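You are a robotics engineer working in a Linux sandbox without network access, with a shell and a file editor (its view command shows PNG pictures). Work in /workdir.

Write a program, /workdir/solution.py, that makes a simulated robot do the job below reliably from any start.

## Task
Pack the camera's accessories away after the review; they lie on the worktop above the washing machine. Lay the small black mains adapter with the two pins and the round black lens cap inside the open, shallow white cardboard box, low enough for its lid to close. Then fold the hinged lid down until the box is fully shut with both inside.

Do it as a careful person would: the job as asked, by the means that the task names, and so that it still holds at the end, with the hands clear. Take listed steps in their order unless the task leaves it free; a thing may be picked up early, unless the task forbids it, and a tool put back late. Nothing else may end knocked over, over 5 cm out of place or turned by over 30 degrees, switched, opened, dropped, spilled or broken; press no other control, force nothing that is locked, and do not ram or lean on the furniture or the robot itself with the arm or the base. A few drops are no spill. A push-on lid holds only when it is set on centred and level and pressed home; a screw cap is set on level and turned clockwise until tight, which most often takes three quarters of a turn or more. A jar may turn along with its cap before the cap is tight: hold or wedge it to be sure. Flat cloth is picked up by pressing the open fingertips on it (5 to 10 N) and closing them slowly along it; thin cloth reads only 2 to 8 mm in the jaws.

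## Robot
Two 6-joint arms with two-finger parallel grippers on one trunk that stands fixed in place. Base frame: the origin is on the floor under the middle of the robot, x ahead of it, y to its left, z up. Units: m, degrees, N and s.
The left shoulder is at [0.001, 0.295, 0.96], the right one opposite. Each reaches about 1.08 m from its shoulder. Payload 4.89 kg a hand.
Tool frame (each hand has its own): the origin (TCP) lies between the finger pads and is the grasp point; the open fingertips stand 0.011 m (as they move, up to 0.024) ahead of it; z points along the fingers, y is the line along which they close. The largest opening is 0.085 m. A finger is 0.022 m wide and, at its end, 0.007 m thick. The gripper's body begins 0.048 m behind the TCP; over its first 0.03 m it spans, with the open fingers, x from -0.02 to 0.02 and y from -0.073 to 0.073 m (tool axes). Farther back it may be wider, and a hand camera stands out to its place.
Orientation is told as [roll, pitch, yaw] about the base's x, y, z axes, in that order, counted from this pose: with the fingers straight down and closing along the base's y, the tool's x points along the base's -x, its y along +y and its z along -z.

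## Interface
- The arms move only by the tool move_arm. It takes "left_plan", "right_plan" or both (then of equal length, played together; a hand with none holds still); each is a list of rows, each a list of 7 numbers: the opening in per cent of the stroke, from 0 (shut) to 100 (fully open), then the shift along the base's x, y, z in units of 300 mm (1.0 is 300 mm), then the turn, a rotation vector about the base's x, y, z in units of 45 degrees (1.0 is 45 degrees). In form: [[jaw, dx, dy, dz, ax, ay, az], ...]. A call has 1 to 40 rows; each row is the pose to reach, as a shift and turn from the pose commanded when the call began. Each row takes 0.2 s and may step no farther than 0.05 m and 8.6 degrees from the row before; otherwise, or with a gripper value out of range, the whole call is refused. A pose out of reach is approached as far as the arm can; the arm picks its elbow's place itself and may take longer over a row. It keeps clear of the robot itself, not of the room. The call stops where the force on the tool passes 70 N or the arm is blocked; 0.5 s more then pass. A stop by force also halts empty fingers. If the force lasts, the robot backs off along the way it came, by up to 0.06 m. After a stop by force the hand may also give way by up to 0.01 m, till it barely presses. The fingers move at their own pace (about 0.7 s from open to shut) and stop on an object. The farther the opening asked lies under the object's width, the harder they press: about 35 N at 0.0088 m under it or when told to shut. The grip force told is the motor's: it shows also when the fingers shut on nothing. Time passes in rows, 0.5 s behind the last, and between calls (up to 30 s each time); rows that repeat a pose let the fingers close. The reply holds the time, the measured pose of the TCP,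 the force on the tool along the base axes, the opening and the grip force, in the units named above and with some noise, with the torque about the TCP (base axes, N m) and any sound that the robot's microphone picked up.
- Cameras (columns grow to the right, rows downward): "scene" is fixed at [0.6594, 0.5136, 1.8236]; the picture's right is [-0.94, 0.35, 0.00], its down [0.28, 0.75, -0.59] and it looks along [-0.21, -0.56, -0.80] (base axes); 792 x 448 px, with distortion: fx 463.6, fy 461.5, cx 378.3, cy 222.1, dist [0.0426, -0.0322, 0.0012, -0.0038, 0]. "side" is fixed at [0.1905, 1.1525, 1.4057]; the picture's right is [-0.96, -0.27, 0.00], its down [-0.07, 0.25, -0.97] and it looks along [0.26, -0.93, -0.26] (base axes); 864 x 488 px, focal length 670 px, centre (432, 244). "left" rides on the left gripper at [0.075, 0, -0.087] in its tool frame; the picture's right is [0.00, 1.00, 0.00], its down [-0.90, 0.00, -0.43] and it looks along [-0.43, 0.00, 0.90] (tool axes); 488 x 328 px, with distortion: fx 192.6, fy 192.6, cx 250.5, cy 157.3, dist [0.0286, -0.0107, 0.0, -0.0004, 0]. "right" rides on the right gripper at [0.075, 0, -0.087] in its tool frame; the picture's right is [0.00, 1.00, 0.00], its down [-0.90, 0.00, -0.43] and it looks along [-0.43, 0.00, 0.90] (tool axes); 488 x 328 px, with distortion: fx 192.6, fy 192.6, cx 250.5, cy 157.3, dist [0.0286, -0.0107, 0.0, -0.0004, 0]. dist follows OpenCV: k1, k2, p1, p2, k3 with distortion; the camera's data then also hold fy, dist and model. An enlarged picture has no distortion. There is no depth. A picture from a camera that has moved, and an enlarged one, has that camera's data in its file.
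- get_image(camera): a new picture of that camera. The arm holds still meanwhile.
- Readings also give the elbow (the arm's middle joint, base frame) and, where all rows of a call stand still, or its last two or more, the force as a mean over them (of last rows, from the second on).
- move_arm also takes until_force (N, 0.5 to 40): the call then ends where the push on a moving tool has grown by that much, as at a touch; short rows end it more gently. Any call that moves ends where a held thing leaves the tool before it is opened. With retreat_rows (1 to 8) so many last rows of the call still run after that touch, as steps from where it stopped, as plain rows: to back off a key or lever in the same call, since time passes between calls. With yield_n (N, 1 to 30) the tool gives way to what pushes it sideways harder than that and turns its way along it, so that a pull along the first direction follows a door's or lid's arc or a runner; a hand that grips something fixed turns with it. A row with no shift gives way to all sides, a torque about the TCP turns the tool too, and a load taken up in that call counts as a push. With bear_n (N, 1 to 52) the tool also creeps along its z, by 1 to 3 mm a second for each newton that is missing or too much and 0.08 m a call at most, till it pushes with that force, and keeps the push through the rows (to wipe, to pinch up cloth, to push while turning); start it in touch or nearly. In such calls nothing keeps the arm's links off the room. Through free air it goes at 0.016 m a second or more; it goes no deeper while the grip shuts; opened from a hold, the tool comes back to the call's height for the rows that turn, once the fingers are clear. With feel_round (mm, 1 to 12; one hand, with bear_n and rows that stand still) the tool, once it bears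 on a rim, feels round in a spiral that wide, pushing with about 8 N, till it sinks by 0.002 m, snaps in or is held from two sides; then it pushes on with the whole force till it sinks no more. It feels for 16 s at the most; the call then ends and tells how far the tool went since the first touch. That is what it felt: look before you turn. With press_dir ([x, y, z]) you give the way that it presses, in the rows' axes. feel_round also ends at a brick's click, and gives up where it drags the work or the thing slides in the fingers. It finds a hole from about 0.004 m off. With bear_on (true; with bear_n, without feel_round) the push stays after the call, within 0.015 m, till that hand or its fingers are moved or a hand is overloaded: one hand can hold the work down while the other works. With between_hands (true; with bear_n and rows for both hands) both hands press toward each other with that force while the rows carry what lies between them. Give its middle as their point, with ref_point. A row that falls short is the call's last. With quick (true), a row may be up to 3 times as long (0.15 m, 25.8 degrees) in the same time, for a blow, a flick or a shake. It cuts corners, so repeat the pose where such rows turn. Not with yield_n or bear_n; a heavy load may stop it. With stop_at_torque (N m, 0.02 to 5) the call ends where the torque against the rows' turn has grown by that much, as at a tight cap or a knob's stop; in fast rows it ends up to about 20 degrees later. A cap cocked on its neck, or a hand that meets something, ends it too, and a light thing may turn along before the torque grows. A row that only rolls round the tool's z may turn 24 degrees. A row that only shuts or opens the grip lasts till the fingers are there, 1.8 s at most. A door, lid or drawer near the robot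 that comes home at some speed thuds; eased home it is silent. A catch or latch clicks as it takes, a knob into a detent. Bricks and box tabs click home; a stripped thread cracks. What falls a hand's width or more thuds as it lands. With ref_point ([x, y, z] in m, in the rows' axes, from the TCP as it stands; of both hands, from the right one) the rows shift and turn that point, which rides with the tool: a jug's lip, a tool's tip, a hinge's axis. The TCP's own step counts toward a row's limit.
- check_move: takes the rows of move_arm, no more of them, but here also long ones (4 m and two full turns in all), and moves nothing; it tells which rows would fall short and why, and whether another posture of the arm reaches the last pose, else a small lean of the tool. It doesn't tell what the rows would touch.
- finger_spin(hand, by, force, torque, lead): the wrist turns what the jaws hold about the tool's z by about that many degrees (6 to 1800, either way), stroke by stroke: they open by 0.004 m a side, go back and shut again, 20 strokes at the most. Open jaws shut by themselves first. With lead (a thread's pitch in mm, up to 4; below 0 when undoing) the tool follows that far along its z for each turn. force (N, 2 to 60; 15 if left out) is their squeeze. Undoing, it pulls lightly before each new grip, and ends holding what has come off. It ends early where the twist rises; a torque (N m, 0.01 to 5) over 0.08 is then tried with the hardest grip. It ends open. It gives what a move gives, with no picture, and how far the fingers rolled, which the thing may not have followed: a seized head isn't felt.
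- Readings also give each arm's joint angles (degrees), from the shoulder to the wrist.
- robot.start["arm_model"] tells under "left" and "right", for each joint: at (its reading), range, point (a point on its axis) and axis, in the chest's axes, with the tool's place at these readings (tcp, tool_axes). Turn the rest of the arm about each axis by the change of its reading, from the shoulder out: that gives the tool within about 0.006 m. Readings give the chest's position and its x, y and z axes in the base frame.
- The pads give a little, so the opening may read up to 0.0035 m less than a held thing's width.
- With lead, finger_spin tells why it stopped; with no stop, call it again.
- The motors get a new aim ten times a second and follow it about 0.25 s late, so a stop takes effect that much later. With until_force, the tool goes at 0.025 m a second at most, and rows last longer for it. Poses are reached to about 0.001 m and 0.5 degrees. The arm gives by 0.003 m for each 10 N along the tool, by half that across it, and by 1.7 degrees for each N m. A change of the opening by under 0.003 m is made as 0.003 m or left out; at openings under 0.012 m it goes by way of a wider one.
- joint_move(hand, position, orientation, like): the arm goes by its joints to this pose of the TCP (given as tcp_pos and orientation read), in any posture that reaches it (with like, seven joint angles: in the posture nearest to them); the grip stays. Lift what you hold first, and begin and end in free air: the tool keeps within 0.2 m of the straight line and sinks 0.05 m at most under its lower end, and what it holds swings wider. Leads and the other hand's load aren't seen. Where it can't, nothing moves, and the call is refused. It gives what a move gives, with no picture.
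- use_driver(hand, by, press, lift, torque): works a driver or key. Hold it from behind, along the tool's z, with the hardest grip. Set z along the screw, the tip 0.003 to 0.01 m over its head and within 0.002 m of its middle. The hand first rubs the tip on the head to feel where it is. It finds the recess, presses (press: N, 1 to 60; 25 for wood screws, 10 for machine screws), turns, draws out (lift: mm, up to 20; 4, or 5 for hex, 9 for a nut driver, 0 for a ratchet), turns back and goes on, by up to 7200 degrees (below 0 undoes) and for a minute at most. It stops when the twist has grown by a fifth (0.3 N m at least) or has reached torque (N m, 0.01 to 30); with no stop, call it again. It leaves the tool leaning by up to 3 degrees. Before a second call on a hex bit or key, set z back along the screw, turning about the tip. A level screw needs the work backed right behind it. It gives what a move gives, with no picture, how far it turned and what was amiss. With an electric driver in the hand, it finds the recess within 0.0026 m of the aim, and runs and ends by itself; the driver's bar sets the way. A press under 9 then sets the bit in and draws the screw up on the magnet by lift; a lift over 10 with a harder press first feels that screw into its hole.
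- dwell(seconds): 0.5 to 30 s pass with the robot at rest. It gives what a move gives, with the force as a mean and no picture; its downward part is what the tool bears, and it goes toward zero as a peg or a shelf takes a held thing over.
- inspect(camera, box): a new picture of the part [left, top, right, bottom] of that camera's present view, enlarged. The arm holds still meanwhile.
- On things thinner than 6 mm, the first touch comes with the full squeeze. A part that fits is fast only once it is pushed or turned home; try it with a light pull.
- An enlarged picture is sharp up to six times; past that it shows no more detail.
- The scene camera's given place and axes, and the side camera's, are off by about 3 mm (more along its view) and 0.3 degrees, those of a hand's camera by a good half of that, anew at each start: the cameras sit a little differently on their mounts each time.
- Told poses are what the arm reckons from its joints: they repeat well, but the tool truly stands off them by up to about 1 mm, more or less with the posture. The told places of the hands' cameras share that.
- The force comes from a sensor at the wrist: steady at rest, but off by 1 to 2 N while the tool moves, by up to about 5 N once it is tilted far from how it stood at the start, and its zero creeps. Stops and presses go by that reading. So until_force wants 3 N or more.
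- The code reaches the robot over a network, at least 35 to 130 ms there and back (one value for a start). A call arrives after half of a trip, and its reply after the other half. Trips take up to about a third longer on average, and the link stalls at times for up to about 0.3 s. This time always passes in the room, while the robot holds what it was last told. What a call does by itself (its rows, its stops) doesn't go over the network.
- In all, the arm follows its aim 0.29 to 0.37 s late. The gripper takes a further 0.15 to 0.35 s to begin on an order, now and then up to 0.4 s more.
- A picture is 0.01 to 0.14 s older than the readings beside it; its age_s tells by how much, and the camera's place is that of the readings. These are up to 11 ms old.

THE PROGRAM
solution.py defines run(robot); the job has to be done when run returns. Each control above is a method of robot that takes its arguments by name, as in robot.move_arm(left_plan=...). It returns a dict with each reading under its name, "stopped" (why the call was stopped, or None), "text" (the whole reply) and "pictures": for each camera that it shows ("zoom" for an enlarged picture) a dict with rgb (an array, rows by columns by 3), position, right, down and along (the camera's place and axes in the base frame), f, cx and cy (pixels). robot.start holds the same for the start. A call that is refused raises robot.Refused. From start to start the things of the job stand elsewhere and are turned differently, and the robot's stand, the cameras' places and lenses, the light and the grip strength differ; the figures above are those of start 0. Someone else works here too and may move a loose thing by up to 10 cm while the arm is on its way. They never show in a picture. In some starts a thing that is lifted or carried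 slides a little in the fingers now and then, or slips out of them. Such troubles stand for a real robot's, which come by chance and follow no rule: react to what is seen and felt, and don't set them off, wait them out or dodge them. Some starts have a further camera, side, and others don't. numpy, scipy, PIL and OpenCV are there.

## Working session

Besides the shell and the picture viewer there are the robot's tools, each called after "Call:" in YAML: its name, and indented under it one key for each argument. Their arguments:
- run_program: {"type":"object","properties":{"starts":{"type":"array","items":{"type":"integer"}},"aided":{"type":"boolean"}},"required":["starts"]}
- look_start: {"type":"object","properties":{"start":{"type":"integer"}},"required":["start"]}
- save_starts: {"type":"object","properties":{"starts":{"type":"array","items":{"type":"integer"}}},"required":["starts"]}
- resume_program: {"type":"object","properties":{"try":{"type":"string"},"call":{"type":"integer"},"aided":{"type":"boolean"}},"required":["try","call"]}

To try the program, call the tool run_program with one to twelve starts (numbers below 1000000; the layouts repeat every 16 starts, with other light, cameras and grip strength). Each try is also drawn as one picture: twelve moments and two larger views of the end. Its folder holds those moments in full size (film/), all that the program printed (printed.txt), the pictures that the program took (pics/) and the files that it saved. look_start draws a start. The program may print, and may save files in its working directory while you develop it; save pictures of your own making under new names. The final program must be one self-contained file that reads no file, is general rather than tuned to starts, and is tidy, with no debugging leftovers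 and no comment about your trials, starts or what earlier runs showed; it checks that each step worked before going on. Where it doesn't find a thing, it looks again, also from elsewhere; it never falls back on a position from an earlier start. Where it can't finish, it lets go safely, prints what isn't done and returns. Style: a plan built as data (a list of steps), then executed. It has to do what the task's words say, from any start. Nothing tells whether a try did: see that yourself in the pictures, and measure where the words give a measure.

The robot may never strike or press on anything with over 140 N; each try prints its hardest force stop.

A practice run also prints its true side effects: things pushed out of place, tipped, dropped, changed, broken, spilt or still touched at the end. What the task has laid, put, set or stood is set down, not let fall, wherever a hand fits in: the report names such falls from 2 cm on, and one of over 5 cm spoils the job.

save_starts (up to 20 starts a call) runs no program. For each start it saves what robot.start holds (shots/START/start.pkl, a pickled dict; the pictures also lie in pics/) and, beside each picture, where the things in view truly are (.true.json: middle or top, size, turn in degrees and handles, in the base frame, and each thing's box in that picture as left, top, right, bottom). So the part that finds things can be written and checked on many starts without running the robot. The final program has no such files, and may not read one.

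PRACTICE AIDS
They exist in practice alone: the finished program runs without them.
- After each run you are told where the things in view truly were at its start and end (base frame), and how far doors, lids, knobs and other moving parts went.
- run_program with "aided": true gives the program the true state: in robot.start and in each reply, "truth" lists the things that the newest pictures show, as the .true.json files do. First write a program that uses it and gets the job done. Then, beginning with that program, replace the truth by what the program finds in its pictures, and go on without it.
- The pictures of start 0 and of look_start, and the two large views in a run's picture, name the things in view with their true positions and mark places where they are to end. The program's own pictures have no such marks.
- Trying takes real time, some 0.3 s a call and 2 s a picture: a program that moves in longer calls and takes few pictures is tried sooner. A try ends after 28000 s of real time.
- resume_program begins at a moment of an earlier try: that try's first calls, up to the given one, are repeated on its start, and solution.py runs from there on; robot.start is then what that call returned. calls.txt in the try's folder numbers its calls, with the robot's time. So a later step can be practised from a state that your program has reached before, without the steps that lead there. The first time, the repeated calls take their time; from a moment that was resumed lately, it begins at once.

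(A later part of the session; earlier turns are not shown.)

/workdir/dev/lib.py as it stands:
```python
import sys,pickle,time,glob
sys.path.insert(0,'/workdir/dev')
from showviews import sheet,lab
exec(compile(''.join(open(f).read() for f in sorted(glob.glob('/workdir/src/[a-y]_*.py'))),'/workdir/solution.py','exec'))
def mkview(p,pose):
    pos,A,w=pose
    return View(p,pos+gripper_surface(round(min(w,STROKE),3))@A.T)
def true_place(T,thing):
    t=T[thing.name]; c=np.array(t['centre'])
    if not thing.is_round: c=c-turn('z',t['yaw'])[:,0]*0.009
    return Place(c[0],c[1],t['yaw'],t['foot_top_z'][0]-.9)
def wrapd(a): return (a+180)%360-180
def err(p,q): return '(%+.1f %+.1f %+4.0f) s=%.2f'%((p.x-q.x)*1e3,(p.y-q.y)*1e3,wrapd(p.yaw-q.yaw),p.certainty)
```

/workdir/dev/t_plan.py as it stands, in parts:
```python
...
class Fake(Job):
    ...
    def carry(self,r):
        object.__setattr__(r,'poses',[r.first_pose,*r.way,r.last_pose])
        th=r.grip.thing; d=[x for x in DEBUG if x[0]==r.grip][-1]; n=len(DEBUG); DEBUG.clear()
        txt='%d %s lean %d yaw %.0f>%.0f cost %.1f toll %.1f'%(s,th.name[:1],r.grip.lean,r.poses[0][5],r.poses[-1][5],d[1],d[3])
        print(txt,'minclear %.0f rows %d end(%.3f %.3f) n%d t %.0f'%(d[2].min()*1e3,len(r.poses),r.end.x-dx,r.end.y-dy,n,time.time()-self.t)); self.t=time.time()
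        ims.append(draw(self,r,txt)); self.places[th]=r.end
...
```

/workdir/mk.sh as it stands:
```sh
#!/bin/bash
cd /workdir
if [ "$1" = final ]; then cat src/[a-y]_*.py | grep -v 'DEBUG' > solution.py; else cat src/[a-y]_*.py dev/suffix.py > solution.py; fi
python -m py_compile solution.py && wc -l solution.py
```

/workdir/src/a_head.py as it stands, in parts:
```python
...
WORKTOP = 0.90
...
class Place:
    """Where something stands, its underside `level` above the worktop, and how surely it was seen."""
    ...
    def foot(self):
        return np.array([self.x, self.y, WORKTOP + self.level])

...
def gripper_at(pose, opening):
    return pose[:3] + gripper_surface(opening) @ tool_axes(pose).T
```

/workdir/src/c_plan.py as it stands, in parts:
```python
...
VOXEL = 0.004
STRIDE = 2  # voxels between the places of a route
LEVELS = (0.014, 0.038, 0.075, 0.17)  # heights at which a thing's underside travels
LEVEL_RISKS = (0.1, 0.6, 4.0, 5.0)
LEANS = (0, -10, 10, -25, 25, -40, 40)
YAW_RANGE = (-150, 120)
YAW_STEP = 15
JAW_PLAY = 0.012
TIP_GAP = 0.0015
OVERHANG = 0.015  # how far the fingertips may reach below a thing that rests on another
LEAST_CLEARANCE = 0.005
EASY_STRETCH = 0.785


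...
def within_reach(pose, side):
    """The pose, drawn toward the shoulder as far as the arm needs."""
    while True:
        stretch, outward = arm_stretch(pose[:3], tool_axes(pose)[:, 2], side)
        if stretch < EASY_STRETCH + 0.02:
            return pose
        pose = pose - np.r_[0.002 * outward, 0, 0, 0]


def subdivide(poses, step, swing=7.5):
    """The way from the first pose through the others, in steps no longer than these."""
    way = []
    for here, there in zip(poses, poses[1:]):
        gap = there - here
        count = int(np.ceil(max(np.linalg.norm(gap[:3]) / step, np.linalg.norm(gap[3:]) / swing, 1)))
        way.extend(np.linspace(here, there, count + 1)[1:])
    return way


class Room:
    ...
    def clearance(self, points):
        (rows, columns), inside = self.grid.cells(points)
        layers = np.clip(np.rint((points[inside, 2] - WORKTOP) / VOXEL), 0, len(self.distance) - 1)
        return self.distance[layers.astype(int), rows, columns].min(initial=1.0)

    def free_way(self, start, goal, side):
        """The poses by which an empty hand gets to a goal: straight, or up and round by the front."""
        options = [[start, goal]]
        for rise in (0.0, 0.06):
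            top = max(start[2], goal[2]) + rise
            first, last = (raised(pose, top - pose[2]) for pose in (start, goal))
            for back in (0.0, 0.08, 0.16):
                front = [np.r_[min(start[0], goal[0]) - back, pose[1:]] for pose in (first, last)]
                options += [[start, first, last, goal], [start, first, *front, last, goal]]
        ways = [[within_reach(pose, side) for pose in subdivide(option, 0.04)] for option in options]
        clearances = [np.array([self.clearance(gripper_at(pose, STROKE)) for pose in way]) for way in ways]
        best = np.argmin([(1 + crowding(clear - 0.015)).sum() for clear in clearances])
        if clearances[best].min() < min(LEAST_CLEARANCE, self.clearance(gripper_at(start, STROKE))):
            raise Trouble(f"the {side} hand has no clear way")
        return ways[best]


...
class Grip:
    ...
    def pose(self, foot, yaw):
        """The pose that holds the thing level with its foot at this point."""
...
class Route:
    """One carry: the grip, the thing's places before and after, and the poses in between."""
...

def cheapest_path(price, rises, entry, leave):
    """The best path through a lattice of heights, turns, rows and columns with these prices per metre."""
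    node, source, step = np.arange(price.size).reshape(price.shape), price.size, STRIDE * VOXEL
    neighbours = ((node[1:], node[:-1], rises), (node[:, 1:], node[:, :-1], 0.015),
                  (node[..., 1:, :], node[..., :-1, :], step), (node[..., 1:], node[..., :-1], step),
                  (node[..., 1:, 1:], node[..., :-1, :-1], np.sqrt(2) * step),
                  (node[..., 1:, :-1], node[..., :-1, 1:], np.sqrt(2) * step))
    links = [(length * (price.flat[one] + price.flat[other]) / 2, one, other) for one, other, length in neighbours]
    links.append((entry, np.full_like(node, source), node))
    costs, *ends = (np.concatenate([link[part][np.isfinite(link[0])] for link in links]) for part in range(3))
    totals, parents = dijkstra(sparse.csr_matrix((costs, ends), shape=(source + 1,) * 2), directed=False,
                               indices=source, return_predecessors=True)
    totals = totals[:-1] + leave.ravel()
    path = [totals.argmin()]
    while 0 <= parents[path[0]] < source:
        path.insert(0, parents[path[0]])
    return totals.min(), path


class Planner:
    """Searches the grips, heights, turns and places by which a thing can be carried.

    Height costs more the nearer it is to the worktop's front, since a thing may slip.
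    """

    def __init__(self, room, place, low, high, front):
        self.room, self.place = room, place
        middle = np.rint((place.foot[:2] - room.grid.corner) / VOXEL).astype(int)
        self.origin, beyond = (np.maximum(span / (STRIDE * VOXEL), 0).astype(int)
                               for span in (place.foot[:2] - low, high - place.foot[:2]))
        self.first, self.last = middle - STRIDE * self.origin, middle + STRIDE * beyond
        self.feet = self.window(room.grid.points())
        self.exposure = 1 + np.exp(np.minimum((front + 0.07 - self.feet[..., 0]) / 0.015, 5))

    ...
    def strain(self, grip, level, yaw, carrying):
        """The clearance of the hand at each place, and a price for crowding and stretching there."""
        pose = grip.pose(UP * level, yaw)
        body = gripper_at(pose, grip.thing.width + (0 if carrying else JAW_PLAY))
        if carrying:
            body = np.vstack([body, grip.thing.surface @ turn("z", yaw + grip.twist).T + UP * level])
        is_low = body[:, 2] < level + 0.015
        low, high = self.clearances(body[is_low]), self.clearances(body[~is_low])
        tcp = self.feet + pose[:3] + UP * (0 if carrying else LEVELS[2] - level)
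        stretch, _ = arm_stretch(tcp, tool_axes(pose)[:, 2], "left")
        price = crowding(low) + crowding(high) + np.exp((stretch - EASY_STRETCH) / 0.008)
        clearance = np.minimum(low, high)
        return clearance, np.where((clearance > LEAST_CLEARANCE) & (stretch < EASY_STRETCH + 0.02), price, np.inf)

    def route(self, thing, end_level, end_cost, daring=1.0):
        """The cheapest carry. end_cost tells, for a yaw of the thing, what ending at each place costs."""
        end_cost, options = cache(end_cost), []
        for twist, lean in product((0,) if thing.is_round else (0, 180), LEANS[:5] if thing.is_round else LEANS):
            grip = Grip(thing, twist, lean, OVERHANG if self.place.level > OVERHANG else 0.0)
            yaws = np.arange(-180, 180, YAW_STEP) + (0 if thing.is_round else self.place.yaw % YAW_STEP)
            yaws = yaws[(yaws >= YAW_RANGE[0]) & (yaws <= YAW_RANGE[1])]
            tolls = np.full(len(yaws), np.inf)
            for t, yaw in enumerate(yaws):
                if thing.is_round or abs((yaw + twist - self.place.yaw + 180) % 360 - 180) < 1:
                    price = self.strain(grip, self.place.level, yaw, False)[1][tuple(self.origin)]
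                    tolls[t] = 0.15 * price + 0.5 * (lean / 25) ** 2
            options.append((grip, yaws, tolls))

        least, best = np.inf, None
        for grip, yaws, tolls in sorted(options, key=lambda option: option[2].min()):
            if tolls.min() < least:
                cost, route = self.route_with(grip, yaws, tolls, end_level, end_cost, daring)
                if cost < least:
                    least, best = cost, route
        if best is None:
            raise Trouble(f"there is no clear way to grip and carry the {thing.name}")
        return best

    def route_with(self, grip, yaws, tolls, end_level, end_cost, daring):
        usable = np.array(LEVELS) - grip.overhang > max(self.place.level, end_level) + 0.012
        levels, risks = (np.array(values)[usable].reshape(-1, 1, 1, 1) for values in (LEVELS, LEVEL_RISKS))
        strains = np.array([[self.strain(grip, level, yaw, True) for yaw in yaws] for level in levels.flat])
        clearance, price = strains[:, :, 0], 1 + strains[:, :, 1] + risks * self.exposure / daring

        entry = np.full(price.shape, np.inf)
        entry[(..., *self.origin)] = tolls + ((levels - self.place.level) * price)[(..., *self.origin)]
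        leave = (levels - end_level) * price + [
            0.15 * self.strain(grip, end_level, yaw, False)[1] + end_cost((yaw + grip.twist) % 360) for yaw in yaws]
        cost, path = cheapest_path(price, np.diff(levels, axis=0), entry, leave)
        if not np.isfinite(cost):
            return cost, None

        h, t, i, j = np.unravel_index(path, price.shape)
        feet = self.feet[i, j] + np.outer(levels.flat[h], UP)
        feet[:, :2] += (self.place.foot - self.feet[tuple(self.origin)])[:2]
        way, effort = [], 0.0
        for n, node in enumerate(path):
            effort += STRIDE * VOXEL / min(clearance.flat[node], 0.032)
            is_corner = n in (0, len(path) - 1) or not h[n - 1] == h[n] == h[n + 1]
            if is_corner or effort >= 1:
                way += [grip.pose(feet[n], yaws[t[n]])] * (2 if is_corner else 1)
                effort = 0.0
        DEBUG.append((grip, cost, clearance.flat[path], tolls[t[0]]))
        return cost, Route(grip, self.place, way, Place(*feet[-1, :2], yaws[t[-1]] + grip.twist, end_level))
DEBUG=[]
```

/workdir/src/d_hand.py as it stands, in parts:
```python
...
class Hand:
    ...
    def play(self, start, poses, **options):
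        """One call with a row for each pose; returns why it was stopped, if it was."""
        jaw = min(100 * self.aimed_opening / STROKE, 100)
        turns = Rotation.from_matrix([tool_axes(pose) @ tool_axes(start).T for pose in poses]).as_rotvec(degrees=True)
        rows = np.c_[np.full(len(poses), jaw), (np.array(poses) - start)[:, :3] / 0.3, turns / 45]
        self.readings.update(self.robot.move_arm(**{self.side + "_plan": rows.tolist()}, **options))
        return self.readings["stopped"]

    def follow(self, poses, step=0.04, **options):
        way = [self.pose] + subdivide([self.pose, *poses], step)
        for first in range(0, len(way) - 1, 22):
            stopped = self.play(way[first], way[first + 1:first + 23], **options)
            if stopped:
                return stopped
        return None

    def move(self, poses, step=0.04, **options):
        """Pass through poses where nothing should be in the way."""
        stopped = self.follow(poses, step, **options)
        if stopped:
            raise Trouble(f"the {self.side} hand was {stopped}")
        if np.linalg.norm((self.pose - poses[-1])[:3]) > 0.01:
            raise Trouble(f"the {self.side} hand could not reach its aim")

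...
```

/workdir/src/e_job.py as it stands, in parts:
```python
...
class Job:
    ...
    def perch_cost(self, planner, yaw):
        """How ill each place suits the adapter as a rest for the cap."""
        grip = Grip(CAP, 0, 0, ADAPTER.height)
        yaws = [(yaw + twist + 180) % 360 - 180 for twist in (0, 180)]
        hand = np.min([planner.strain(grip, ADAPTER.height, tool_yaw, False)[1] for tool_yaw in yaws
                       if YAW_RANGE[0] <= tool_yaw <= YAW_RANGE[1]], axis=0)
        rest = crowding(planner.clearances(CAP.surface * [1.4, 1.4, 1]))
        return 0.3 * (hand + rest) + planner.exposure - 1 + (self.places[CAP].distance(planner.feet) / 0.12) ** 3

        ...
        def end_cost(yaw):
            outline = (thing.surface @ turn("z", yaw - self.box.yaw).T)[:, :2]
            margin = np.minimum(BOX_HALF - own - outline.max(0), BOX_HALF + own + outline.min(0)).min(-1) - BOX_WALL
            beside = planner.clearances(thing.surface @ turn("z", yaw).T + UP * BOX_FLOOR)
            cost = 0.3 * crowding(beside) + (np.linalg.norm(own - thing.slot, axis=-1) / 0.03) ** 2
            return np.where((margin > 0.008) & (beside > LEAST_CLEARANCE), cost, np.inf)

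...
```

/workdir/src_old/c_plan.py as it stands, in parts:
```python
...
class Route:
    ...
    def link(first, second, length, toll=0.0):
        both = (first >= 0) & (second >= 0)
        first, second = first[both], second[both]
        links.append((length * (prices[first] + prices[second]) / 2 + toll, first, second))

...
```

```bash
cd /workdir; for d in runs/015_*; do echo $d $(cat $d/printed.txt); done; for d in runs/006_* runs/007* runs/008* runs/009* runs/010* runs/011_* runs/013* runs/014*; do echo "== $d: $(cat $d/printed.txt | tr -s ' ' | tr '\n' '|' | cut -c1-420)"; done
```

```text
runs/015_start13 adapter -0/0 -0/-0 cap 1/0 -0/-0 -0/0 -0/1 0/-0 1/1 -0/0
runs/015_start17 adapter 0/0 -1/-1 -1/-1 cap 0/-0 0/1 0/1 0/0 0/0 0/0 0/1
runs/015_start22 adapter 0/-0 -0/1 -1/-0 cap -0/0 0/1 0/1 -1/-1 0/1 0/1 0/1
runs/015_start29 adapter -1/0 0/-0 -1/0 cap 1/0 0/0 -0/-0 0/-0 0/1 -1/-1 -0/1
runs/015_start33 adapter -0/-0 0/0 -0/-1 cap 0/1 -0/1 1/1 -0/0 0/0 0/0 0/-0
runs/015_start38 adapter -0/-3 5/5 -0/0 cap -1/4 0/0 0/11 0/4 -1/2 0/0 0/6
runs/015_start45 adapter -0/0 -0/0 0/-0 cap -1/-1 1/1 1/0 -0/0 -0/-0 0/1 -1/0
runs/015_start6 adapter 0/-1 -0/-0 -1/-1 cap -0/0 0/1 0/-0 0/-0 -0/0 -0/0 0/0
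== runs/006_start0: mains adapter clear 0.019 yaw 84 lean -20| held 0.036| over [ 0.002 0.001 -0.017] 0 0.036|lens cap clear 0.028 yaw 10 lean 0| held 0.0584| LOST stopped in row 16 (left hand): the held thing left the tool; the commanded pose is now the measured one [ 0.5964 -0.1599 1.0751] 0.0045| now {'name': 'lens cap', 'centre': [0.61, -0.167, 0.909], 'size': [0.059, 0.059, 0.009], 'yaw': 97.0, 'tilt': 180, 'foot_top_z': [0.904, 0.
== runs/006_start5: mains adapter clear 0.001 yaw -8 lean 0| moved late stopped in row 6 (left hand): the force on the tool changed by as much as was asked; the commanded pose now lies on the row's line, as far along as the tool got [0.579, 0.138, 0.912] [0.579, 0.138, 0.912]|mains adapter clear 0.001 yaw -8 lean 0| moved late stopped in row 6 (left hand): the force on the tool changed by as much as was asked; the commanded pose now lie
== runs/007_start0: lift 0.0 touch 0.917 z 0.9204 F [-0.3, -0.3, 1.8] 0.0584 34.2| [ 0.0003 0.0007 -0.0155] 1 0.0584 13.2|stopped in row 4 (left hand): the held thing left the tool; the commanded pose is now the measured one| [ 0.0125 -0.0019 -0.0306] 0 0.004 15.0|lift -0.001 touch 0.9171 z 0.9202 F [0.3, -0.4, 2.3] 0.0584 34.4| [-0.0007 0.0003 -0.0162] 0 0.0584 27.7| [-0.0005 0.0012 -0.0162] 0 0.0584 32.2| [-0.0011 0.0007 -0.0153] 0 0.
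== runs/008_start0: lift -0.0030 jaw 0.000 z 0.9205 Fz 7.6 w 0.0584 g 34 tilt 0: 0.0584 0.0584 0.0584 0.0584 | 0.0000 LOST after 14.6|lift 0.0015 jaw 0.000 z 0.9211 Fz 0.0 w 0.0584 g 34 tilt 0: 0.0584 0.0584 0.0584 0.0584 | 0.0584 0.0584 0.0000 LOST after 20.1|lift 0.0040 jaw 0.000 z 0.9241 Fz -0.5 w 0.0579 g 35 tilt 0: 0.0579 0.0579 0.0579 0.0579 | 0.0579 0.0072 LOST after 17.3|lift 0.0015 jaw 0.056 z 0.9213 Fz 0.0 w 0.0579 g 20 tilt 0
== runs/008_start3: lift -0.0030 jaw 0.000 z 0.9197 Fz 5.9 w 0.0584 g 34 tilt 0: 0.0584 0.0584 0.0584 0.0584 | 0.0584 0.0584 0.0584 kept|lift 0.0015 jaw 0.000 z 0.9215 Fz 3.3 w 0.0580 g 38 tilt 0: 0.0580 0.0580 0.0580 0.0580 | 0.0580 0.0580 0.0580 kept|lift 0.0040 jaw 0.000 z 0.9237 Fz 2.5 w 0.0580 g 38 tilt 0: 0.0580 0.0580 0.0580 0.0580 | 0.0580 0.0580 0.0580 kept|lift 0.0015 jaw 0.056 z 0.9213 Fz 0.0 w 0.0580 g 18 tilt 0: 0.0580 0.05
== runs/009_start0: mains adapter step 0.031: [ 2 1 -16]/0 [ 1 1 -16]/0 [ 1 1 -16]/0 [ 1 1 -16]/0 [ 2 1 -16]/0 [ 1 0 -16]/0 [ 1 1 -16]/0 [ 1 1 -16]/0 [ 2 1 -16]/0 [ 1 1 -16]/0 [ 1 1 -16]/0 [ 2 1 -16]/0 [ 1 1 -18]/2 [ 1 1 -18]/2 kept|lens cap step 0.031: [ 0 1 -16]/0 [ 0 1 -16]/1 [ 0 1 -16]/0 [ 0 1 -16]/0 [ 0 2 -17]/0 [ 0 1 -16]/0 [ 0 1 -16]/0 [ 0 1 -20]/1 kept|lens cap step 0.008: [ -1 1 -16]/1 [ 0 0 -16]/0 [ -1 1 -16]/1 [ -1 1 -16]/1 [
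== runs/010_start6: 
== runs/011_start2: mains adapter clear 0.018 yaw -67 lean -20| held 0.0359| up [ 0.001 -0.002 -0.017] 0| over [ 0.001 0.001 -0.02 ] 1 0.0359| set 0.0083 True|lens cap clear 0.028 yaw 10 lean 0| held 0.0584| up [ 0. 0. -0.016] 1| over [ 0. -0.001 -0.016] 0 0.0584| set 0.0043 True|
== runs/011_start21: mains adapter clear 0.016 yaw 0 lean 40| held 0.0359| up [ 0.003 -0. -0.015] 0| over [ 0.003 0. -0.016] 1 0.0359| set 0.0037 True|lens cap clear 0.028 yaw 10 lean 0| held 0.0585| up [ 0. -0.001 -0.016] 0| over [-0. -0.001 -0.016] 0 0.0585| set 0.0040 True|
== runs/011_start4: mains adapter clear 0.018 yaw 88 lean 10| held 0.036| up [ 0.001 0.012 -0.016] 0| over [ 0.007 -0.01 -0.016] 0 0.036| set 0.0043 True|lens cap clear 0.028 yaw 10 lean 0| held 0.0583| up [-0. 0. -0.016] 0| over [-0.001 0. -0.016] 0 0.0583| set 0.0042 True|
== runs/011_start7: mains adapter clear 0.027 yaw -103 lean 0| held 0.0361| up [-0.245 0.046 -1.03 ] 8| LOST [0.5707 0.1262 1.0748] 0.0| now [0.4, 0.034, 0.031] 90|lens cap clear 0.028 yaw 10 lean 0| held 0.0583| up [-0.001 -0.001 -0.015] 1| LOST [ 0.6419 -0.1597 1.0743] 0.0| now [0.654, -0.13, 0.927] 40|
== runs/011_start8: mains adapter clear 0.016 yaw -64 lean -20| held 0.0364| up [-0.006 0.002 -0.108] 0| LOST [0.5343 0.2507 1.0203] 0.0| now [0.528, 0.253, 0.912] 0|lens cap clear 0.028 yaw 10 lean 0| held 0.0584| up [ 0.001 0. -0.016] 0| LOST [ 0.5902 -0.0651 1.0746] 0.0052| now [0.595, -0.062, 0.909] 0|
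== runs/011_start9: mains adapter clear 0.016 yaw -90 lean 0| held 0.036| up [-0. -0.009 -0.014] 0| over [ 0.009 -0. -0.014] 0 0.036| set 0.0042 True|lens cap clear 0.028 yaw 10 lean 0| held 0.0584| up [-0.001 0. -0.016] 0| over [-0. 0. -0.016] 0 0.0584| set 0.0040 True|
== runs/013_start0: 
== runs/014_start8: 
```

```bash
cd /workdir; cat > dev/ed.py <<'E'
def sub(f,a,b):
    f='/workdir/src/'+f; s=open(f).read(); assert s.count(a)==1,(f,a,s.count(a)); open(f,'w').write(s.replace(a,b))
def between(f,a,b,new):
    f='/workdir/src/'+f; s=open(f).read(); i=s.index(a); j=s.index(b,i) if b else len(s); open(f,'w').write(s[:i]+new+s[j:])
E
PYTHONPATH=dev python - <<'E'
from ed import *
f='c_plan.py'
between(f,'def cheapest_path','class Planner:','''class Lattice:
    """Prices per metre, and clearances, over heights, turns, rows and columns.

    A stop on it is a height in metres and the indices of a turn, a row and a column.
    """

    def __init__(self, levels, price, clearance):
        self.levels, self.price, self.clearance = levels, price, clearance

    def cheapest_path(self, entry, leave):
        """The cost and the stops of the best path, given what entering and leaving at each node costs."""
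        node, source = np.arange(self.price.size).reshape(self.price.shape), self.price.size
        neighbours = ((node[1:], node[:-1], np.diff(self.levels).reshape(-1, 1, 1, 1)),
                      (node[:, 1:], node[:, :-1], TURN_LENGTH),
                      (node[..., 1:, :], node[..., :-1, :], CELL), (node[..., 1:], node[..., :-1], CELL),
                      (node[..., 1:, 1:], node[..., :-1, :-1], np.sqrt(2) * CELL),
                      (node[..., 1:, :-1], node[..., :-1, 1:], np.sqrt(2) * CELL))
        links = [(length * (self.price.flat[one] + self.price.flat[other]) / 2, one, other)
                 for one, other, length in neighbours] + [(entry, np.full_like(node, source), node)]
        costs, *ends = (np.concatenate([link[part][np.isfinite(link[0])] for link in links]) for part in range(3))
        totals, parents = dijkstra(sparse.csr_matrix((costs, ends), shape=(source + 1,) * 2), directed=False,
                                   indices=source, return_predecessors=True)
        totals = totals[:-1] + leave.ravel()
        path = [totals.argmin()]
        while 0 <= parents[path[0]] < source:
            path.insert(0, parents[path[0]])
        heights, *others = np.unravel_index(path, node.shape)
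        return totals.min(), np.column_stack([self.levels[heights], *others])

    def leg(self, here, there):
        """The cost and the least clearance of the straight way between two stops."""
        level, spin, row, column = np.linspace(here, there, 80).T
        height = np.interp(level, self.levels, np.arange(len(self.levels))).round(6)
        nodes = [tuple(np.array([up(height), round_(spin), np.rint(row), np.rint(column)], int))
                 for up, round_ in product((np.floor, np.ceil), repeat=2)]
        rise, turns, *shift = np.abs(there - here) * [1, TURN_LENGTH, CELL, CELL]
        return (max(np.linalg.norm([rise, *shift]), turns) * np.max([self.price[at] for at in nodes], axis=0).mean(),
                min(self.clearance[at].min() for at in nodes))

    def straighten(self, stops):
        """The stops that remain when straight legs replace whatever costs no less."""
        spent = np.cumsum([0, *(self.leg(*pair)[0] for pair in zip(stops, stops[1:]))])
        kept = [0]
        while (here := kept[-1]) < len(stops) - 1:
            kept.append(next(n for n in range(len(stops) - 1, here, -1)
                             if self.leg(stops[here], stops[n])[0] <= 1.02 * (spent[n] - spent[here])))
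        return stops[kept]


''')
between(f,'    def route_with',None,'''    def route_with(self, grip, yaws, tolls, end_level, end_cost, daring):
        usable = np.array(LEVELS) - grip.overhang > max(self.place.level, end_level) + 0.012
        levels, risks = (np.array(values)[usable].reshape(-1, 1, 1, 1) for values in (LEVELS, LEVEL_RISKS))
        strains = np.array([[self.strain(grip, level, yaw, True) for yaw in yaws] for level in levels.flat])
        price = 1 + strains[:, :, 1] + risks * self.exposure / daring
        lattice = Lattice(levels.ravel(), price, strains[:, :, 0])

        entry = np.full(price.shape, np.inf)
        entry[(..., *self.origin)] = tolls + ((levels - self.place.level) * price)[(..., *self.origin)]
        leave = (levels - end_level) * price + [
            0.15 * self.strain(grip, end_level, yaw, False)[1] + end_cost((yaw + grip.twist) % 360) for yaw in yaws]
        cost, stops = lattice.cheapest_path(entry, leave)
        if not np.isfinite(cost):
            return cost, None

        stops = lattice.straighten(stops)
        feet = np.c_[self.place.foot[:2] + CELL * (stops[:, 2:] - self.origin), WORKTOP + stops[:, 0]]
        poses = [grip.pose(foot, yaws[int(spin)]) for foot, spin in zip(feet, stops[:, 1])]
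        way = poses[:1]
        for n in range(1, len(poses)):
            pace = min(2 * lattice.leg(stops[n - 1], stops[n])[1], LONGEST_STEP)
            way += subdivide(poses[n - 1:n + 1], pace) + [poses[n]]
        DEBUG.append((grip, cost, np.array([lattice.leg(a, b)[1] for a, b in zip(stops, stops[1:])] + [1]), tolls[int(stops[0, 1])]))
        return cost, Route(grip, self.place, way, Place(*feet[-1, :2], poses[-1][5] + grip.twist, end_level))
DEBUG=[]
''')
sub(f,'''STRIDE = 2  # voxels between the places of a route
''','''STRIDE = 2  # voxels between the places of a route
CELL = STRIDE * VOXEL
''')
sub(f,'YAW_STEP = 15\n','YAW_STEP = 15\nTURN_LENGTH = 0.04  # the travel that counts the same as one step of yaw\nLONGEST_STEP = 0.048\n')
sub(f,'span / (STRIDE * VOXEL)','span / CELL')
sub(f,'subdivide(option, 0.04)','subdivide(option, 0.9 * LONGEST_STEP)')
sub(f,"int(np.ceil(max(np.linalg.norm(gap[:3]) / step, np.linalg.norm(gap[3:]) / swing, 1)))","int(np.ceil(max(np.linalg.norm(gap[:3]) / step, np.linalg.norm(gap[3:]) / swing, 1) - 1e-6))")
f='d_hand.py'
between(f,'    def follow','    def move(','''    def follow(self, poses, step=LONGEST_STEP, **options):
        way = [self.pose] + subdivide([self.pose, *poses], step)
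        rows = 40 if np.linalg.norm(np.ptp(way, axis=0)[3:]) < 160 else 20  # a rotation vector tells under half a turn
        for first in range(0, len(way) - 1, rows):
            stopped = self.play(way[first], way[first + 1:first + rows + 1], **options)
            if stopped:
                return stopped
        return None

''')
sub(f,'def move(self, poses, step=0.04,','def move(self, poses, step=LONGEST_STEP,')
E
sed -i 's/len(r.poses),r.end/len(subdivide(r.poses[:-1],LONGEST_STEP)),r.end/' dev/t_plan.py
./mk.sh; (M=1 python dev/t_plan.py 0 3 8 > /tmp/o1 2>&1 & M=2 python dev/t_plan.py 5 7 > /tmp/o2 2>&1; wait); cat /tmp/o1 /tmp/o2; python -c "
import cv2,numpy as np
cv2.imwrite('m1.png',np.vstack([cv2.imread('m1.png'),cv2.imread('m2.png')]))"
```

```text
1084 solution.py
0 m lean 10 yaw -96>-66 cost 4.1 toll 0.7 minclear 8 rows 44 end(0.765 0.247) n8 t 7
0 l lean 0 yaw -75>-75 cost 2.4 toll 0.2 minclear 16 rows 6 end(0.765 0.247) n5 t 5
0 l lean 0 yaw -75>-45 cost 7.3 toll 0.7 minclear 8 rows 27 end(0.597 -0.233) n5 t 3
0 m lean 0 yaw -66>54 cost 6.5 toll 0.0 minclear 11 rows 26 end(0.573 -0.161) n14 t 8
3 m lean 10 yaw 1>-14 cost 4.7 toll 0.2 minclear 14 rows 34 end(0.804 0.177) n5 t 4
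3 l lean 10 yaw 0>-15 cost 2.9 toll 1.2 minclear 11 rows 8 end(0.804 0.177) n4 t 5
3 l lean 10 yaw -15>-30 cost 7.2 toll 1.2 minclear 11 rows 27 end(0.588 -0.231) n4 t 2
3 m lean 10 yaw -14>76 cost 7.6 toll 0.1 minclear 15 rows 33 end(0.588 -0.167) n2 t 2
8 m lean -10 yaw -56>4 cost 8.6 toll 5.5 minclear 9 rows 33 end(0.803 0.172) n3 t 3
8 l lean -10 yaw -15>0 cost 2.1 toll 0.3 minclear 16 rows 7 end(0.803 0.172) n5 t 5
8 l lean 0 yaw 0>0 cost 6.8 toll 0.5 minclear 9 rows 25 end(0.587 -0.220) n5 t 3
8 m lean 10 yaw 4>64 cost 10.1 toll 0.1 minclear 10 rows 31 end(0.619 -0.164) n6 t 4
5 m lean 40 yaw -8>7 cost 12.3 toll 7.1 minclear 9 rows 22 end(0.804 0.177) n1 t 3
5 l lean -10 yaw -15>0 cost 1.9 toll 0.3 minclear 16 rows 7 end(0.804 0.177) n5 t 5
5 l lean 10 yaw 0>0 cost 6.9 toll 0.6 minclear 8 rows 25 end(0.588 -0.223) n5 t 3
5 m lean 0 yaw 7>52 cost 9.2 toll 0.0 minclear 6 rows 33 end(0.572 -0.151) n5 t 3
7 m lean 0 yaw -103>-133 cost 2.1 toll 0.1 minclear 16 rows 22 end(0.809 0.174) n8 t 6
7 l lean 10 yaw -135>-135 cost 3.6 toll 1.3 minclear 16 rows 5 end(0.809 0.174) n5 t 5
7 l lean 10 yaw -120>-60 cost 8.5 toll 1.7 minclear 13 rows 33 end(0.601 -0.242) n4 t 2
7 m lean 0 yaw -133>-118 cost 5.4 toll 0.1 minclear 12 rows 35 end(0.577 -0.162) n4 t 3
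```

View /workdir/m1.png

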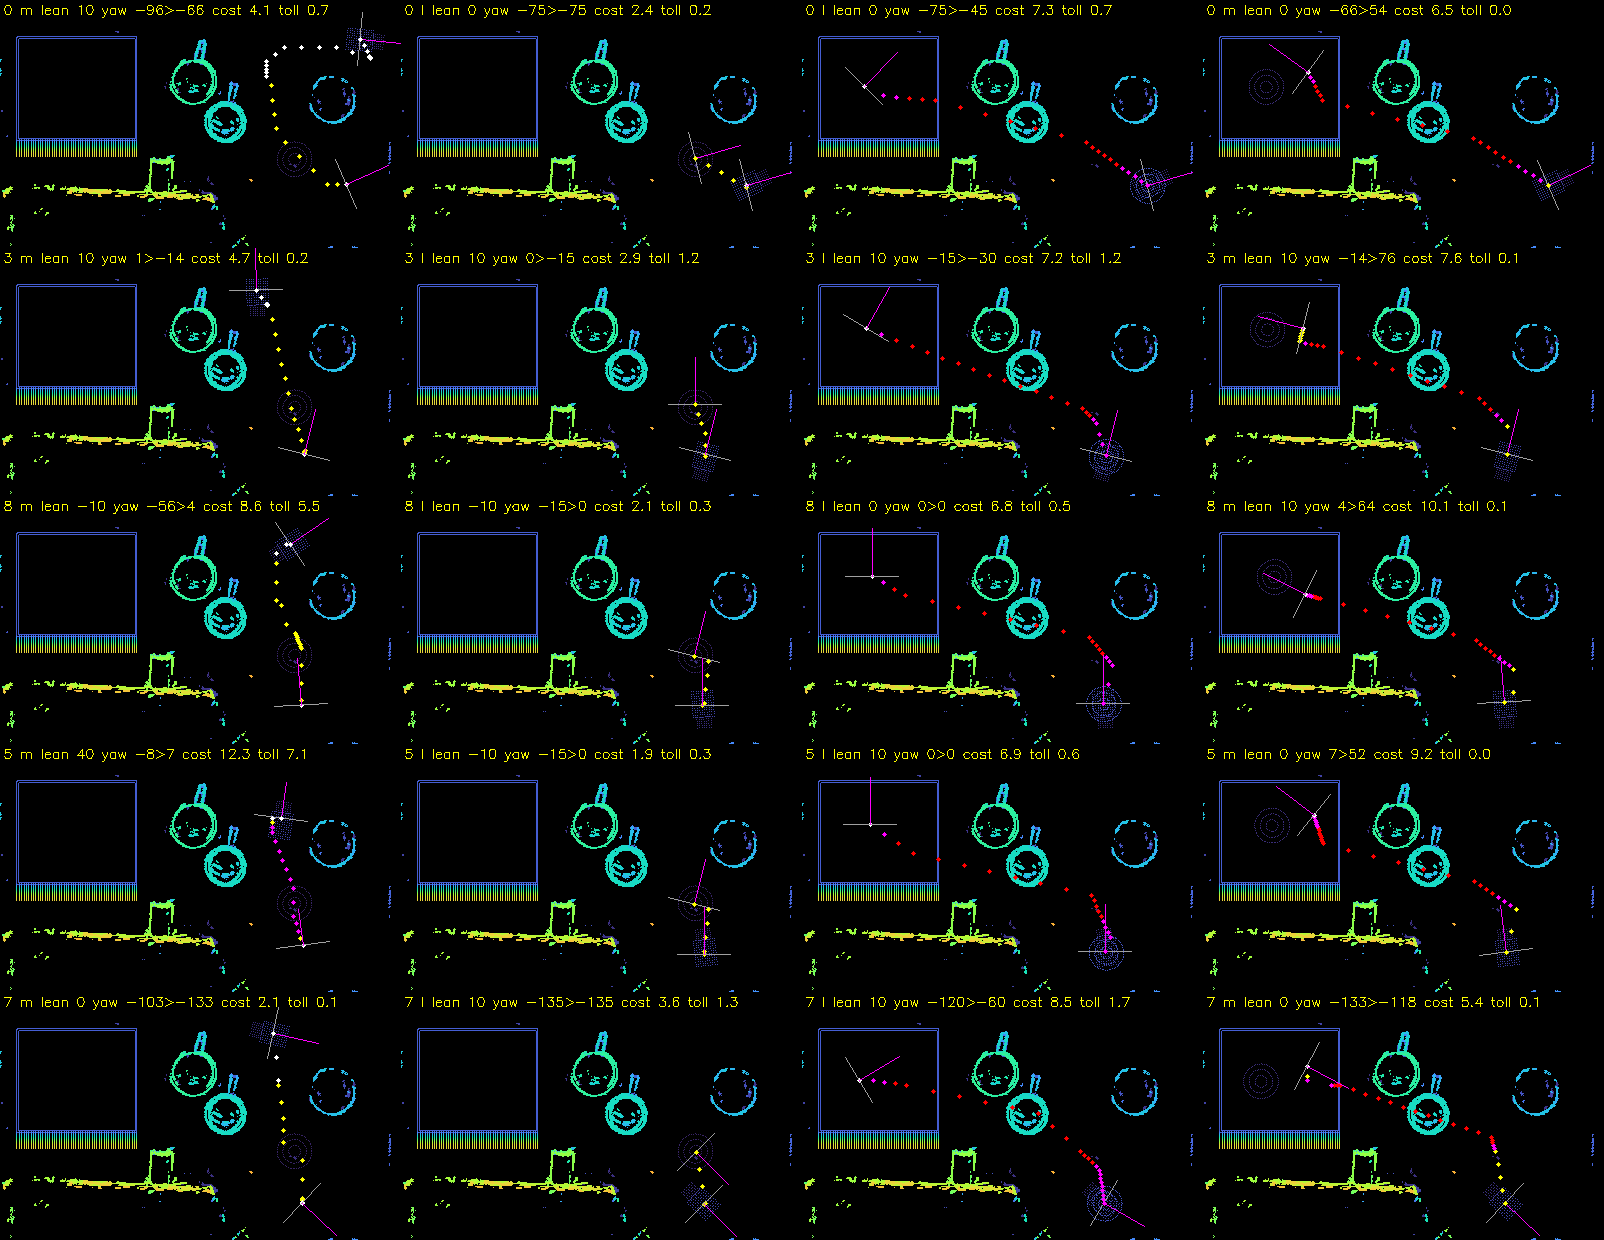

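```bash
cd /workdir; PYTHONPATH=dev python - <<'E'
from ed import *
f='c_plan.py'
sub(f,'''    """Prices per metre, and clearances, over heights, turns, rows and columns.''','''    """Prices per metre over heights, turns, rows and columns.''')
sub(f,'''    def __init__(self, levels, price, clearance):
        self.levels, self.price, self.clearance = levels, price, clearance
''','''    def __init__(self, levels, price):
        self.levels, self.price = levels, price
''')
between(f,'    def leg(','class Planner:','''    def leg_cost(self, here, there):
        """The cost of the straight way between two stops, priced by the worst nodes round it."""
        level, spin, row, column = np.linspace(here, there, 80).T
        height = np.interp(level, self.levels, np.arange(len(self.levels))).round(6)
        prices = [self.price[tuple(np.array([one(height), other(spin), np.rint(row), np.rint(column)], int))]
                  for one, other in product((np.floor, np.ceil), repeat=2)]
        rise, turning, *shift = np.abs(there - here) * [1, TURN_LENGTH, CELL, CELL]
        return max(np.linalg.norm([rise, *shift]), turning) * np.max(prices, axis=0).mean()

    def straighten(self, stops):
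        """The stops that remain when straight legs replace whatever costs no less."""
        spent = np.cumsum([0, *map(self.leg_cost, stops, stops[1:])])
        kept = [0]
        while (here := kept[-1]) < len(stops) - 1:
            kept.append(next(n for n in range(len(stops) - 1, here, -1)
                             if self.leg_cost(stops[here], stops[n]) <= 1.02 * (spent[n] - spent[here])))
        return stops[kept]


''')
sub(f,'''"""The clearance of the hand at each place, and a price for crowding and stretching there."""''','''"""A price at each place for how crowded the hand and how stretched the arm would be."""''')
sub(f,'''        clearance = np.minimum(low, high)
        return clearance, np.where((clearance > LEAST_CLEARANCE) & (stretch < EASY_STRETCH + 0.02), price, np.inf)
''','''        return np.where((np.minimum(low, high) > LEAST_CLEARANCE) & (stretch < FULL_STRETCH), price, np.inf)
''')
sub(f,'EASY_STRETCH = 0.785\n','FULL_STRETCH = 0.805\n')
sub(f,'stretch < EASY_STRETCH + 0.02:','stretch < FULL_STRETCH:')
sub(f,'np.exp((stretch - EASY_STRETCH) / 0.008)','12 * np.exp((stretch - FULL_STRETCH) / 0.008)')
sub(f,'yaw, False)[1][tuple','yaw, False)[tuple')
sub(f,'yaw, False)[1] + end','yaw, False) + end')
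sub(f,'''strains[:, :, 1] + risks * self.exposure / daring
        lattice = Lattice(levels.ravel(), price, strains[:, :, 0])''','''strains + risks * self.exposure / daring
        lattice = Lattice(levels.ravel(), price)''')
sub(f,'min(2 * lattice.leg(stops[n - 1], stops[n])[1], LONGEST_STEP)','LONGEST_STEP if stops[n - 1:n + 1, 0].max() > LEVELS[1] else 0.028')
sub(f,'''np.array([lattice.leg(a, b)[1] for a, b in zip(stops, stops[1:])] + [1])''','''np.array([self.room.clearance(gripper_at(p, grip.thing.width)) for p in subdivide(poses[:1] + poses, 0.01)])''')
sub('e_job.py','tool_yaw, False)[1] for','tool_yaw, False) for')
E
./mk.sh; (M=1 python dev/t_plan.py 0 3 8 > /tmp/o1 2>&1 & M=2 python dev/t_plan.py 5 7 > /tmp/o2 2>&1; wait); cat /tmp/o1 /tmp/o2
```

```text
1082 solution.py
0 m lean 10 yaw -96>-66 cost 4.1 toll 0.7 minclear 14 rows 48 end(0.765 0.247) n8 t 7
0 l lean 0 yaw -75>-75 cost 2.4 toll 0.2 minclear 16 rows 6 end(0.765 0.247) n5 t 5
0 l lean 0 yaw -75>-45 cost 7.3 toll 0.7 minclear 25 rows 20 end(0.597 -0.233) n5 t 3
0 m lean 0 yaw -66>54 cost 6.5 toll 0.0 minclear 24 rows 26 end(0.573 -0.161) n14 t 8
3 m lean 10 yaw 1>-14 cost 4.7 toll 0.2 minclear 20 rows 34 end(0.804 0.177) n5 t 5
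3 l lean 10 yaw 0>-15 cost 2.9 toll 1.2 minclear 18 rows 7 end(0.804 0.177) n4 t 5
3 l lean 10 yaw -15>-30 cost 7.2 toll 1.2 minclear 20 rows 21 end(0.588 -0.231) n4 t 3
3 m lean 10 yaw -14>76 cost 7.6 toll 0.1 minclear 24 rows 30 end(0.588 -0.167) n2 t 2
8 m lean -10 yaw -56>4 cost 8.6 toll 5.5 minclear 9 rows 36 end(0.803 0.172) n3 t 4
8 l lean -10 yaw -15>0 cost 2.1 toll 0.3 minclear 16 rows 7 end(0.803 0.172) n5 t 5
8 l lean 0 yaw 0>0 cost 6.8 toll 0.5 minclear 20 rows 21 end(0.587 -0.220) n5 t 3
8 m lean 10 yaw 4>64 cost 10.1 toll 0.1 minclear 20 rows 27 end(0.619 -0.164) n6 t 4
5 m lean 40 yaw -8>7 cost 12.3 toll 7.1 minclear 9 rows 15 end(0.804 0.177) n1 t 2
5 l lean -10 yaw -15>0 cost 1.9 toll 0.3 minclear 18 rows 7 end(0.804 0.177) n5 t 5
5 l lean 10 yaw 0>0 cost 6.9 toll 0.6 minclear 14 rows 20 end(0.588 -0.223) n5 t 3
5 m lean 0 yaw 7>52 cost 9.2 toll 0.0 minclear 14 rows 24 end(0.572 -0.151) n5 t 3
7 m lean 0 yaw -103>-133 cost 2.1 toll 0.1 minclear 16 rows 26 end(0.809 0.174) n8 t 6
7 l lean 10 yaw -135>-135 cost 3.6 toll 1.3 minclear 16 rows 6 end(0.809 0.174) n5 t 5
7 l lean 10 yaw -120>-60 cost 8.5 toll 1.7 minclear 18 rows 31 end(0.601 -0.242) n4 t 2
7 m lean 0 yaw -133>-118 cost 5.4 toll 0.1 minclear 16 rows 27 end(0.577 -0.162) n4 t 3
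```

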